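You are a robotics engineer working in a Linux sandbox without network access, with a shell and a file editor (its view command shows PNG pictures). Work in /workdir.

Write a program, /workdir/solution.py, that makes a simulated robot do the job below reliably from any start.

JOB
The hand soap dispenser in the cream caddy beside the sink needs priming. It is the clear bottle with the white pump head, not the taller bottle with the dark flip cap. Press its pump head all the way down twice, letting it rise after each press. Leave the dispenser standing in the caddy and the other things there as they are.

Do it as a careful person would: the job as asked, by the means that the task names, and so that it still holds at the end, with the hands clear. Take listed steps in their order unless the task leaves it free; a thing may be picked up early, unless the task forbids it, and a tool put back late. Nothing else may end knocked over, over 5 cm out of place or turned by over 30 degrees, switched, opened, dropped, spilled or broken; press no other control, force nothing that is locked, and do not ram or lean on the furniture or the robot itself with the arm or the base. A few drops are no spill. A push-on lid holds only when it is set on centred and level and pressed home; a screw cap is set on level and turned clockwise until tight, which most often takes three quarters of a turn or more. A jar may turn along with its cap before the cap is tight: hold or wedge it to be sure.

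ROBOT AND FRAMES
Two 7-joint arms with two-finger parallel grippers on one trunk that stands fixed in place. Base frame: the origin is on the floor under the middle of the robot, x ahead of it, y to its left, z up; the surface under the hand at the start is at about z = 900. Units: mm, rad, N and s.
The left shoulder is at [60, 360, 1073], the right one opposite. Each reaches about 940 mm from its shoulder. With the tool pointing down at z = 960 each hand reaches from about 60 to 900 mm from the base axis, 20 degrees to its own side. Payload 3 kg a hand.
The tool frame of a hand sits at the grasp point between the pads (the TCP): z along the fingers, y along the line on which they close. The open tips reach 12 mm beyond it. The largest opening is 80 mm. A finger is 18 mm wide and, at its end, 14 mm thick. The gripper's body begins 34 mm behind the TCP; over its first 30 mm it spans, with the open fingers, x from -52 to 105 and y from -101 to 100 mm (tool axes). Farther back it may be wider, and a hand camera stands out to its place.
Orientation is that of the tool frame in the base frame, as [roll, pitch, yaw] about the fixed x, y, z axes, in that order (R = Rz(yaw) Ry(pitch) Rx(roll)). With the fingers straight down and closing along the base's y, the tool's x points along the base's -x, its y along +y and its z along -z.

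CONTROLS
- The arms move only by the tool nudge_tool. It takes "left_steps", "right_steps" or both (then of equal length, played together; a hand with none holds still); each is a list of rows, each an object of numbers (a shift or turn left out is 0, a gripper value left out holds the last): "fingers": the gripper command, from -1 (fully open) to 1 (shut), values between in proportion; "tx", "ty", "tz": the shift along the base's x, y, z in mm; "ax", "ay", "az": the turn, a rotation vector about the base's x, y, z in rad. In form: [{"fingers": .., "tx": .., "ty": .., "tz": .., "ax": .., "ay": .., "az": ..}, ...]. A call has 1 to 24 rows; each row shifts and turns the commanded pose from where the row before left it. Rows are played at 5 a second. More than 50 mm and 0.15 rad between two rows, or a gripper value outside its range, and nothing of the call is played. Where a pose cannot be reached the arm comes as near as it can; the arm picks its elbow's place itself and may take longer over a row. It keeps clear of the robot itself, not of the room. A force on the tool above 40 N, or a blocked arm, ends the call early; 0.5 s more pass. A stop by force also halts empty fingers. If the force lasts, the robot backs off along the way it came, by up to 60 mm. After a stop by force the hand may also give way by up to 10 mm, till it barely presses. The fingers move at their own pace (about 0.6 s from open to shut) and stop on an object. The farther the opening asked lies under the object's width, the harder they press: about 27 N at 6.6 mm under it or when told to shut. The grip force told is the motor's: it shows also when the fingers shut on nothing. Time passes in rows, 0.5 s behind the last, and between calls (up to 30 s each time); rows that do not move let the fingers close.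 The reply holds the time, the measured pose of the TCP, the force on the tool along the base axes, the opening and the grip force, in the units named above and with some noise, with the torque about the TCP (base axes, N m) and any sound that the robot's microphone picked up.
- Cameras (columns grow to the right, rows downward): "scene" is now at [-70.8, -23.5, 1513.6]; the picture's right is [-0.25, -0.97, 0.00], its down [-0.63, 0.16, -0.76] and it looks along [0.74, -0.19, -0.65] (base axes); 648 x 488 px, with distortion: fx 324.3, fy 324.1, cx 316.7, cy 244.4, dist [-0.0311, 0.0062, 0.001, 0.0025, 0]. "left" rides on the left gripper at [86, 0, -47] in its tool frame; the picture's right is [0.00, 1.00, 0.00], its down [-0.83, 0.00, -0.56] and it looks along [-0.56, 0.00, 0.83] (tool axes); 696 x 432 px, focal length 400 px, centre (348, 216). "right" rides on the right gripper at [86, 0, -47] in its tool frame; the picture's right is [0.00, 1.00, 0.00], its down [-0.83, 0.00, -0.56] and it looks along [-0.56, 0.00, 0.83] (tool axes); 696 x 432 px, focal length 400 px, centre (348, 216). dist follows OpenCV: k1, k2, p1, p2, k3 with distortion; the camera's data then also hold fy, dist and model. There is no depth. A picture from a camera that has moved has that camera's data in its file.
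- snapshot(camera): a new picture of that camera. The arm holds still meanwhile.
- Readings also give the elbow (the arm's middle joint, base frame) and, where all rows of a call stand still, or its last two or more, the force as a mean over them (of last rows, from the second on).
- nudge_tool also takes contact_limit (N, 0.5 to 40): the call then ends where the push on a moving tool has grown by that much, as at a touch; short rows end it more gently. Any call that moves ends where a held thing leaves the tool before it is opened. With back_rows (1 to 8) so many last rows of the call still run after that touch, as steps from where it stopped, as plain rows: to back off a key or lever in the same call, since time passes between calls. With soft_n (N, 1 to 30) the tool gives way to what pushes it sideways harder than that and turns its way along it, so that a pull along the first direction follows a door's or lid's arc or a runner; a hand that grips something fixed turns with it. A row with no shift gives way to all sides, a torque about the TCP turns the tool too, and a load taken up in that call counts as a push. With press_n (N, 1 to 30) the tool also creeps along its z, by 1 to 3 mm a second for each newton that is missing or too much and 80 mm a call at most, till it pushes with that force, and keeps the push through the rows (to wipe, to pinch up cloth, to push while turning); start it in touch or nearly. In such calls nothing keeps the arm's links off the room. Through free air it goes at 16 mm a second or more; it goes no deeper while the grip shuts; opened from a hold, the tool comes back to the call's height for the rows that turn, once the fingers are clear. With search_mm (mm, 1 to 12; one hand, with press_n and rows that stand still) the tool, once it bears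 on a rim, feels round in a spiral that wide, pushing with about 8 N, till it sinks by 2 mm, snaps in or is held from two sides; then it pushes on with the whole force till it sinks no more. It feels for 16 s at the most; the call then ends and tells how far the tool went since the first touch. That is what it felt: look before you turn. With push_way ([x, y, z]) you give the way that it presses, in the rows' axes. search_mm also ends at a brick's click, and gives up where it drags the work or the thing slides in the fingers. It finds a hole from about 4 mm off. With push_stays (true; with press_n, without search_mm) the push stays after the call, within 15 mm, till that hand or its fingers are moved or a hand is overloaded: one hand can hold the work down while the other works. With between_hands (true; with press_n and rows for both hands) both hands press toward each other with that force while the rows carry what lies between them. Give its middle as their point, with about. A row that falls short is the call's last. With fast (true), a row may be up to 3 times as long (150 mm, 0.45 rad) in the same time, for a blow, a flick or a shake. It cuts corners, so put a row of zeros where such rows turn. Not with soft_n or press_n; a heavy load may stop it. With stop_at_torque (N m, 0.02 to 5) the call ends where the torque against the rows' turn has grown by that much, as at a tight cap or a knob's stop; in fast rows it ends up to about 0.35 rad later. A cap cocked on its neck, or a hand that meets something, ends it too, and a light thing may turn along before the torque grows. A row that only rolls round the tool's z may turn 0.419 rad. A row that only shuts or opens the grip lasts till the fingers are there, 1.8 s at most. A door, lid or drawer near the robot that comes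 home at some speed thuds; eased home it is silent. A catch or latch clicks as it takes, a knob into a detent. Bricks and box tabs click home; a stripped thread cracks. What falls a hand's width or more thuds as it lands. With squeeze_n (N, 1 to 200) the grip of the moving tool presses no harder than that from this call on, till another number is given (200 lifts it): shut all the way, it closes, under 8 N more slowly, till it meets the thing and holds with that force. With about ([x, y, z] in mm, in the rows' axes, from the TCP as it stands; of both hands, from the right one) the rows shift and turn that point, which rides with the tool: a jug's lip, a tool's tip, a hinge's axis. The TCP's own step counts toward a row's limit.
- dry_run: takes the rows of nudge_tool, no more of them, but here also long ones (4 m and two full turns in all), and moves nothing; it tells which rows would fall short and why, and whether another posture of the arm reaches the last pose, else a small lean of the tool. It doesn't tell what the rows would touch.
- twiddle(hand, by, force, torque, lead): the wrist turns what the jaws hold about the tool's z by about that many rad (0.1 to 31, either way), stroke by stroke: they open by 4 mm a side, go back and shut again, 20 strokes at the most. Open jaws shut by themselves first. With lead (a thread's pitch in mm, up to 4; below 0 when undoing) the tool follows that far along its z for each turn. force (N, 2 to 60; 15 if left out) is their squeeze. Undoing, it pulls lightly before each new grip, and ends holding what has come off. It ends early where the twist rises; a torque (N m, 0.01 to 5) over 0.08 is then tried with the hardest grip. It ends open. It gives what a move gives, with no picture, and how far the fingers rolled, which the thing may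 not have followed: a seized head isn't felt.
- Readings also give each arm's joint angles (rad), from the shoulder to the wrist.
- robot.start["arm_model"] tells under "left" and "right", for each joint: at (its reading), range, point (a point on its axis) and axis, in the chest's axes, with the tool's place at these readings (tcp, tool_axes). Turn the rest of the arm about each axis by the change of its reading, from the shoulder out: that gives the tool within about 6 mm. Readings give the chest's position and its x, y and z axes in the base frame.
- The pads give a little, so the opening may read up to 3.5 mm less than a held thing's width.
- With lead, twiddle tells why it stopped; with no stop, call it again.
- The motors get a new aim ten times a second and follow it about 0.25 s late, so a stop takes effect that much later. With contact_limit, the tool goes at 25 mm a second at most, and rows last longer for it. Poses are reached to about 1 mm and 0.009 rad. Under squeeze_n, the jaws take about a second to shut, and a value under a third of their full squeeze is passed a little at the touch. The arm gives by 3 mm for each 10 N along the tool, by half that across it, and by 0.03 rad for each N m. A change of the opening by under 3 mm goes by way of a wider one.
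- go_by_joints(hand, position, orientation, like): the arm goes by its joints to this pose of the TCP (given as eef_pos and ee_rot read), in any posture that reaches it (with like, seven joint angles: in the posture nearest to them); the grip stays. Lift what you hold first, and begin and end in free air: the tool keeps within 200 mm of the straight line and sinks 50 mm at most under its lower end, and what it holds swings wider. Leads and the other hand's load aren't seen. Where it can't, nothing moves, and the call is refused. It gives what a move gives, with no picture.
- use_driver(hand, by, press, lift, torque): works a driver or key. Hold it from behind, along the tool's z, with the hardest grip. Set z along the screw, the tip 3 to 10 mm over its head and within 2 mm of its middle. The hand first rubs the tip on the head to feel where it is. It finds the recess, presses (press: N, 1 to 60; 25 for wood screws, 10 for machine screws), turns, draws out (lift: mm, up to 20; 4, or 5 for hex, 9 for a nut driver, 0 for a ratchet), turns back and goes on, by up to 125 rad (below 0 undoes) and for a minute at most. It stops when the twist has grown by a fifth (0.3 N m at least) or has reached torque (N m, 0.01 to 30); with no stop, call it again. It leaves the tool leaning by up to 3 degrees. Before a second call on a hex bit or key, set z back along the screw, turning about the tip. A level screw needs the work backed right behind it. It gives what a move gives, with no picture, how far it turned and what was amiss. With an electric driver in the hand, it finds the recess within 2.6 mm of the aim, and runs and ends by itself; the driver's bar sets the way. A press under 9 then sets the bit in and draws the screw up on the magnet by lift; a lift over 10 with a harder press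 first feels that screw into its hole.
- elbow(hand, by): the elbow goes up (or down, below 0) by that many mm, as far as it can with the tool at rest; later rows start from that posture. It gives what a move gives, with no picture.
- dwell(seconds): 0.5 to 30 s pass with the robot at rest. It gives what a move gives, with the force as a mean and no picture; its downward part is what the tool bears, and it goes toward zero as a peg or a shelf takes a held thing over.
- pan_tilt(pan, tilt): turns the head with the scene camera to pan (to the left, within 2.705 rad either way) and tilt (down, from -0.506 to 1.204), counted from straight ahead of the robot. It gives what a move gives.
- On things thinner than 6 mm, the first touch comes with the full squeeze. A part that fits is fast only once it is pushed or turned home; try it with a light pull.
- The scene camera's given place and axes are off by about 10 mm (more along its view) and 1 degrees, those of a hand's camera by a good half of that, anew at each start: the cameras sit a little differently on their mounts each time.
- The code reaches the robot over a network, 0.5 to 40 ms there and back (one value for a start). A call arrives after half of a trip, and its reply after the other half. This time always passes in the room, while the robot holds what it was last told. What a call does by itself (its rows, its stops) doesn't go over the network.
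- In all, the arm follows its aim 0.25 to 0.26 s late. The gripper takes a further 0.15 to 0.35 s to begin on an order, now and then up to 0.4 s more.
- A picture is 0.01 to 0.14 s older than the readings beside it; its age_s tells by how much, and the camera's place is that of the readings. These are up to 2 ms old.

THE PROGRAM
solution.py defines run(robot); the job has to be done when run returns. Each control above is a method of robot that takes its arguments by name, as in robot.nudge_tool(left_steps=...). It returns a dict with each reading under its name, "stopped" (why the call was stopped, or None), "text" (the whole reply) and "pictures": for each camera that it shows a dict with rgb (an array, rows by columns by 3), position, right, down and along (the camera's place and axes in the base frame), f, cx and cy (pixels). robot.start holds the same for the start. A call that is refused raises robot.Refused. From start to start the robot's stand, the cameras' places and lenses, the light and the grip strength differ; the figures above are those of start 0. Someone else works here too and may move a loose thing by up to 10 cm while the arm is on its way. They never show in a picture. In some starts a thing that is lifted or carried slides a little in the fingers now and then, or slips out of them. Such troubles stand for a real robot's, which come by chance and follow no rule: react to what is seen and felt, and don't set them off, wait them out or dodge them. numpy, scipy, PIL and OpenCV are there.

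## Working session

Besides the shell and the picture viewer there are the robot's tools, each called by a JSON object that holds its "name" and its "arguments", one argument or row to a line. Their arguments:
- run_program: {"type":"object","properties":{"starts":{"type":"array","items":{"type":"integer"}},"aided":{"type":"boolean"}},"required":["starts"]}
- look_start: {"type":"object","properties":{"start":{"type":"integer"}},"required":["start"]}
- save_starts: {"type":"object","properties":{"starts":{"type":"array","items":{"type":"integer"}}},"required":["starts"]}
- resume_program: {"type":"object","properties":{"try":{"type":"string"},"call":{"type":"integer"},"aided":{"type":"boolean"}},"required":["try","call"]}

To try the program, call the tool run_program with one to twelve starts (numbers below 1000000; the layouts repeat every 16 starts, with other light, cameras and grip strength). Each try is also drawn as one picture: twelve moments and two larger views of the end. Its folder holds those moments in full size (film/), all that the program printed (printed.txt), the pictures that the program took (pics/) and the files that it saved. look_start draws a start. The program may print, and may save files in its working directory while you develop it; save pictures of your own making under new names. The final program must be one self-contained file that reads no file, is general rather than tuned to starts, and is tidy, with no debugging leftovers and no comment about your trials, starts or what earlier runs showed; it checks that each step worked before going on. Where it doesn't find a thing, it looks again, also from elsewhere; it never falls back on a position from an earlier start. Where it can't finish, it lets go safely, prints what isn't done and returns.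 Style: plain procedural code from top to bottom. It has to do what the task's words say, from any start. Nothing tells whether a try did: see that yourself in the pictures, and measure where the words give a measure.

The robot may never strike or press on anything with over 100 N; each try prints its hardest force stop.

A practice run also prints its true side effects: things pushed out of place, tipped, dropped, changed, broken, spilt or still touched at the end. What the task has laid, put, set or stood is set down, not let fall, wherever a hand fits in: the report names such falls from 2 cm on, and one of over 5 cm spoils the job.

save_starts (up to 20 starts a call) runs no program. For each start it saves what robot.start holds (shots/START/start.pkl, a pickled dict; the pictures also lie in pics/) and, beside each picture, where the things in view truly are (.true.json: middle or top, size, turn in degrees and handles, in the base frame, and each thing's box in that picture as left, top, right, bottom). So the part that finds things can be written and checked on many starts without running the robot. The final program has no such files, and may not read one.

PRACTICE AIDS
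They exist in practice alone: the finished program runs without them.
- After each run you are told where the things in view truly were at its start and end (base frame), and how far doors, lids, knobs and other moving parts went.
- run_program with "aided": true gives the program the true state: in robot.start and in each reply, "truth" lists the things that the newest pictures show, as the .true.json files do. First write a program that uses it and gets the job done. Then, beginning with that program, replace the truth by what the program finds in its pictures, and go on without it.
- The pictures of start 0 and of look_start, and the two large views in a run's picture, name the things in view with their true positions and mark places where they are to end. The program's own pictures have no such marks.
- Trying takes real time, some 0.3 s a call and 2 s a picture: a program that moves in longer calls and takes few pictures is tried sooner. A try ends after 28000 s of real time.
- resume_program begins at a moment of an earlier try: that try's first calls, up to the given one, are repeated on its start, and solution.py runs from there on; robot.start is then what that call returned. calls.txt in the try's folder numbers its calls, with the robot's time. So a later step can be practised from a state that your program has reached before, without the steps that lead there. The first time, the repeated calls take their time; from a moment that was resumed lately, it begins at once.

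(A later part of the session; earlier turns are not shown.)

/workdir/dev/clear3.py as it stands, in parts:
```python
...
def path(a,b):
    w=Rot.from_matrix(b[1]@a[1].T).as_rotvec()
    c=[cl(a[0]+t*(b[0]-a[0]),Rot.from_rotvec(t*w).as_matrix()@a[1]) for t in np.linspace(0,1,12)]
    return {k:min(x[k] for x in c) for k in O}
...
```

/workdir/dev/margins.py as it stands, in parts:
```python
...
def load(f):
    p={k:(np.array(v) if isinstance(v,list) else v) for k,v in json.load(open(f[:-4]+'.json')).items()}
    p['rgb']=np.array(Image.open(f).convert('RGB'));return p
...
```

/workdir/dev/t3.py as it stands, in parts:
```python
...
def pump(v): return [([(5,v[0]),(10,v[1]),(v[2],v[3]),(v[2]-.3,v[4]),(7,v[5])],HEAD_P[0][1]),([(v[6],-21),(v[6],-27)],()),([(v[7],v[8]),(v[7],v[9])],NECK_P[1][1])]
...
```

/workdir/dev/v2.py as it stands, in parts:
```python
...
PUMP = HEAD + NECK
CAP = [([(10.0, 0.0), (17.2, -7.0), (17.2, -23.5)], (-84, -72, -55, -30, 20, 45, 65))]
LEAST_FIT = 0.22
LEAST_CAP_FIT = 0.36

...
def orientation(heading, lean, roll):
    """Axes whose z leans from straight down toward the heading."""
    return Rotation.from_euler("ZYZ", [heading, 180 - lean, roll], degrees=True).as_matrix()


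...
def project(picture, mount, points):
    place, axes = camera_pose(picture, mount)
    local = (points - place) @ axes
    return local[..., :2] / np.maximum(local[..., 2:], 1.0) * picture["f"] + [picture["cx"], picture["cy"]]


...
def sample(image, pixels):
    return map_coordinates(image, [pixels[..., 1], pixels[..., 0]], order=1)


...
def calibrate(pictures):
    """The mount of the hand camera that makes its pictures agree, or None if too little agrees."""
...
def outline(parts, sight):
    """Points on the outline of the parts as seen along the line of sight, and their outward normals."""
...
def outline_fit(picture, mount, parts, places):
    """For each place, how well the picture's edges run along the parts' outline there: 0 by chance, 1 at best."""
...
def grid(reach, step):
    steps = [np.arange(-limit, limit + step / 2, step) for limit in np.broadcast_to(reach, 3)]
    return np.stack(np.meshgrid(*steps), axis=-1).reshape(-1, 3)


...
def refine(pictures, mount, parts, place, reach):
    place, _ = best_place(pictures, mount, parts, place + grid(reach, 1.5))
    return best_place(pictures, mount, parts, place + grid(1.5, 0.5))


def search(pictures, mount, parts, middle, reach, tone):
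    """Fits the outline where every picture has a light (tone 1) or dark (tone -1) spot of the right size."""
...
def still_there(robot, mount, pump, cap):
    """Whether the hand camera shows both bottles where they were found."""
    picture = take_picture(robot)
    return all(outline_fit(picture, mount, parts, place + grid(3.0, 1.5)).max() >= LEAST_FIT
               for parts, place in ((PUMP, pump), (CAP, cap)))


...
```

View /workdir/dev/a.png

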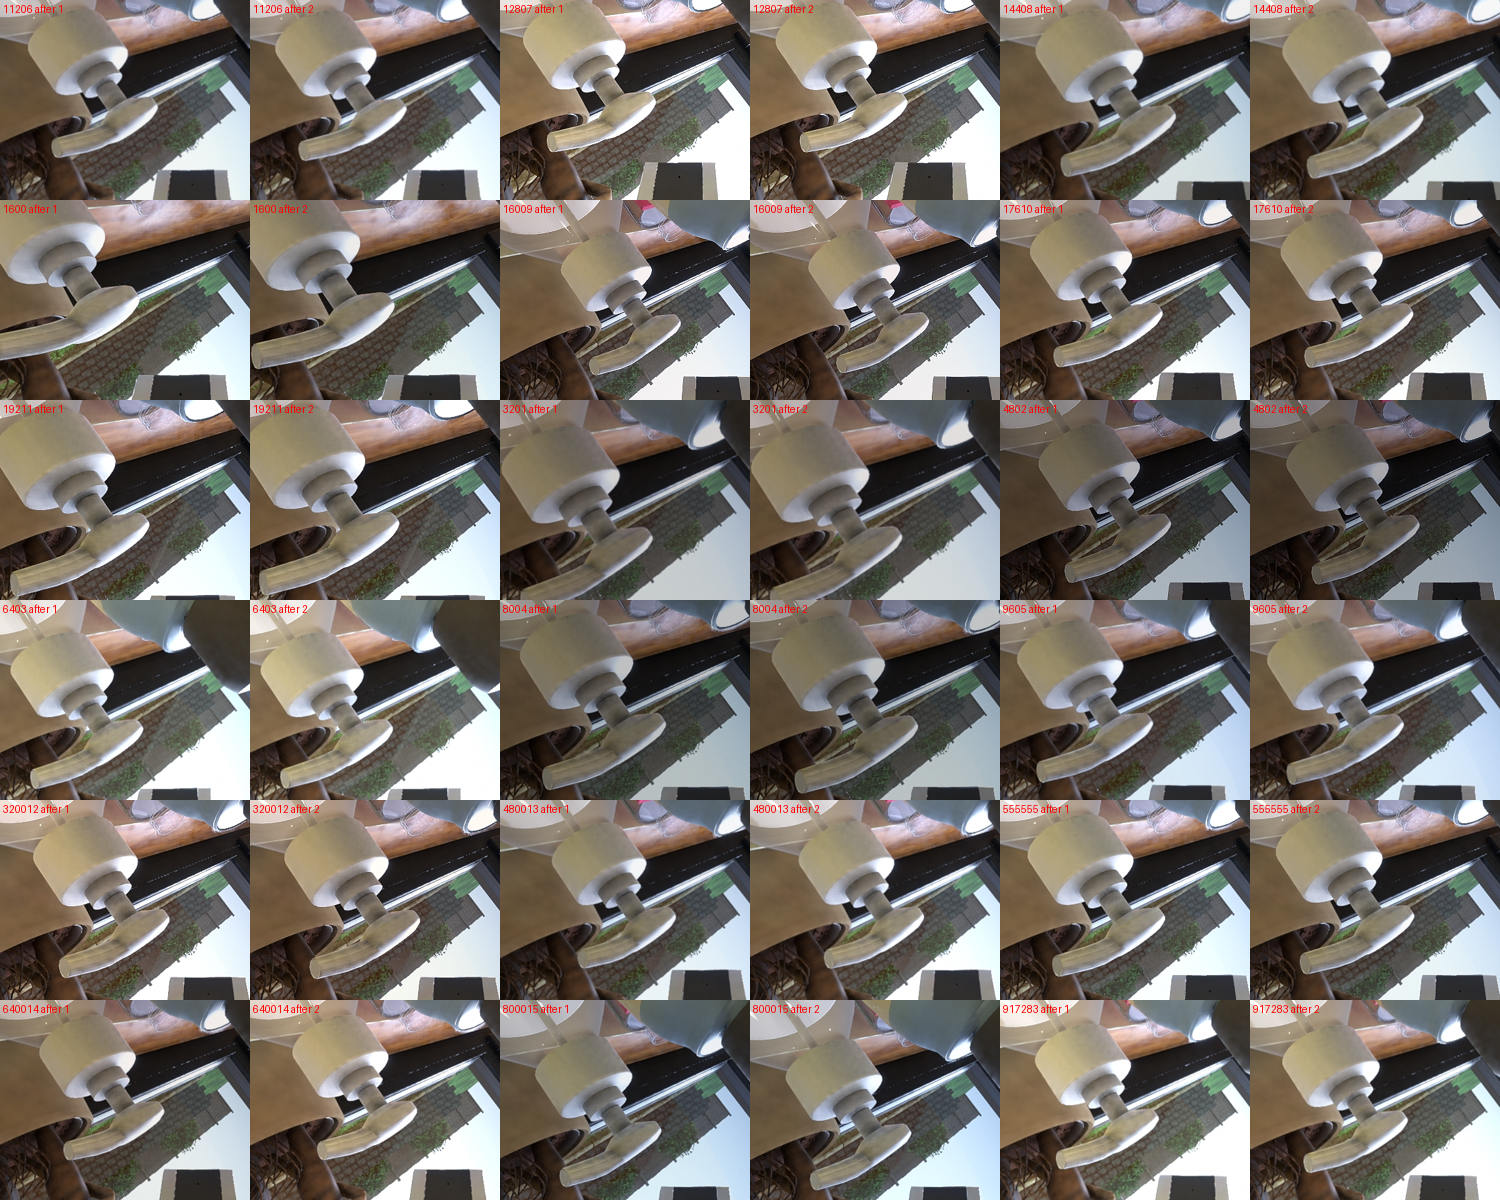

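```bash
cd /workdir; cat > dev/t8.py <<'E'
import sys,glob;sys.path.insert(0,'dev');sys.path.insert(0,'.')
from margins import *
def f(d):
    pics=[load(x) for x in sorted(glob.glob(d+'/pics/*_right.png'))[1:7]]
    m=S.calibrate(pics[:5]);return d[14:],m,pics[5]['f']
if __name__=='__main__':
    res=Pool(4).map(f,sorted(glob.glob('runs/012_*')+glob.glob('runs/013_*')))
    M=np.array([r[1] for r in res]);print('sd',M[:,:3].std(0),np.degrees(M[:,3:].std(0)),'f',min(r[2] for r in res),max(r[2] for r in res))
    print([(r[0],r[1][:3].round(),r[2]) for r in res if r[0] in('1600','14408','8004','19211')])
    rng=np.random.default_rng(0);R=S.orientation(72,57,45);hover=15*S.UP-R@S.FINGERTIP
    for so in ([0,0,0],[0,0,-80],[25,-25,-105],[35,-35,-125]):
        st=hover+R@np.array(so);A=R@S.CAMERA_AXES
        pic=dict(position=st+R@S.CAMERA_PLACE,right=A[:,0],down=A[:,1],along=A[:,2],f=400,cx=348,cy=216)
        for name,parts,c in (('cap',S.CAP,np.array([-75,8,16.])),('neck',S.NECK,np.zeros(3))):
            s=c-pic['position'];pts,_=S.outline(parts,s/np.linalg.norm(s));fr=[]
            for m in rng.normal(0,1,(4000,6))*[5,5,12,.01,.01,.01]:
                px=S.project(pic,m,c+pts);fr.append(((px>0)&(px<[695,431])).all(1).mean())
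            print(so,name,'share of outline in view, percentiles 0.1/1/5/50:',np.percentile(fr,[.1,1,5,50]))
    Image.open(sorted(glob.glob('runs/012_start1600/pics/*_right.png'))[6]).save('dev/a.png')
E
python dev/t8.py
```

```text
sd [3.78 3.32 6.79] [0.36 0.39 0.35] f 400.2 400.2
[('14408', array([-3.,  2.,  8.]), 400.2), ('1600', array([ 6.,  9., 15.]), 400.2), ('19211', array([ 3.,  1., 12.]), 400.2), ('8004', array([-3., -2., 12.]), 400.2)]
[0, 0, 0] cap share of outline in view, percentiles 0.1/1/5/50: [0.08 0.21 0.46 0.5 ]
[0, 0, 0] neck share of outline in view, percentiles 0.1/1/5/50: [0.54 0.64 0.86 1.  ]
[0, 0, -80] cap share of outline in view, percentiles 0.1/1/5/50: [0.   0.   0.17 0.46]
[0, 0, -80] neck share of outline in view, percentiles 0.1/1/5/50: [0.61 0.79 0.89 1.  ]
[25, -25, -105] cap share of outline in view, percentiles 0.1/1/5/50: [0.5  0.54 0.58 1.  ]
[25, -25, -105] neck share of outline in view, percentiles 0.1/1/5/50: [1. 1. 1. 1.]
[35, -35, -125] cap share of outline in view, percentiles 0.1/1/5/50: [0.54 0.67 0.75 1.  ]
[35, -35, -125] neck share of outline in view, percentiles 0.1/1/5/50: [1. 1. 1. 1.]
```

View /workdir/dev/a.png

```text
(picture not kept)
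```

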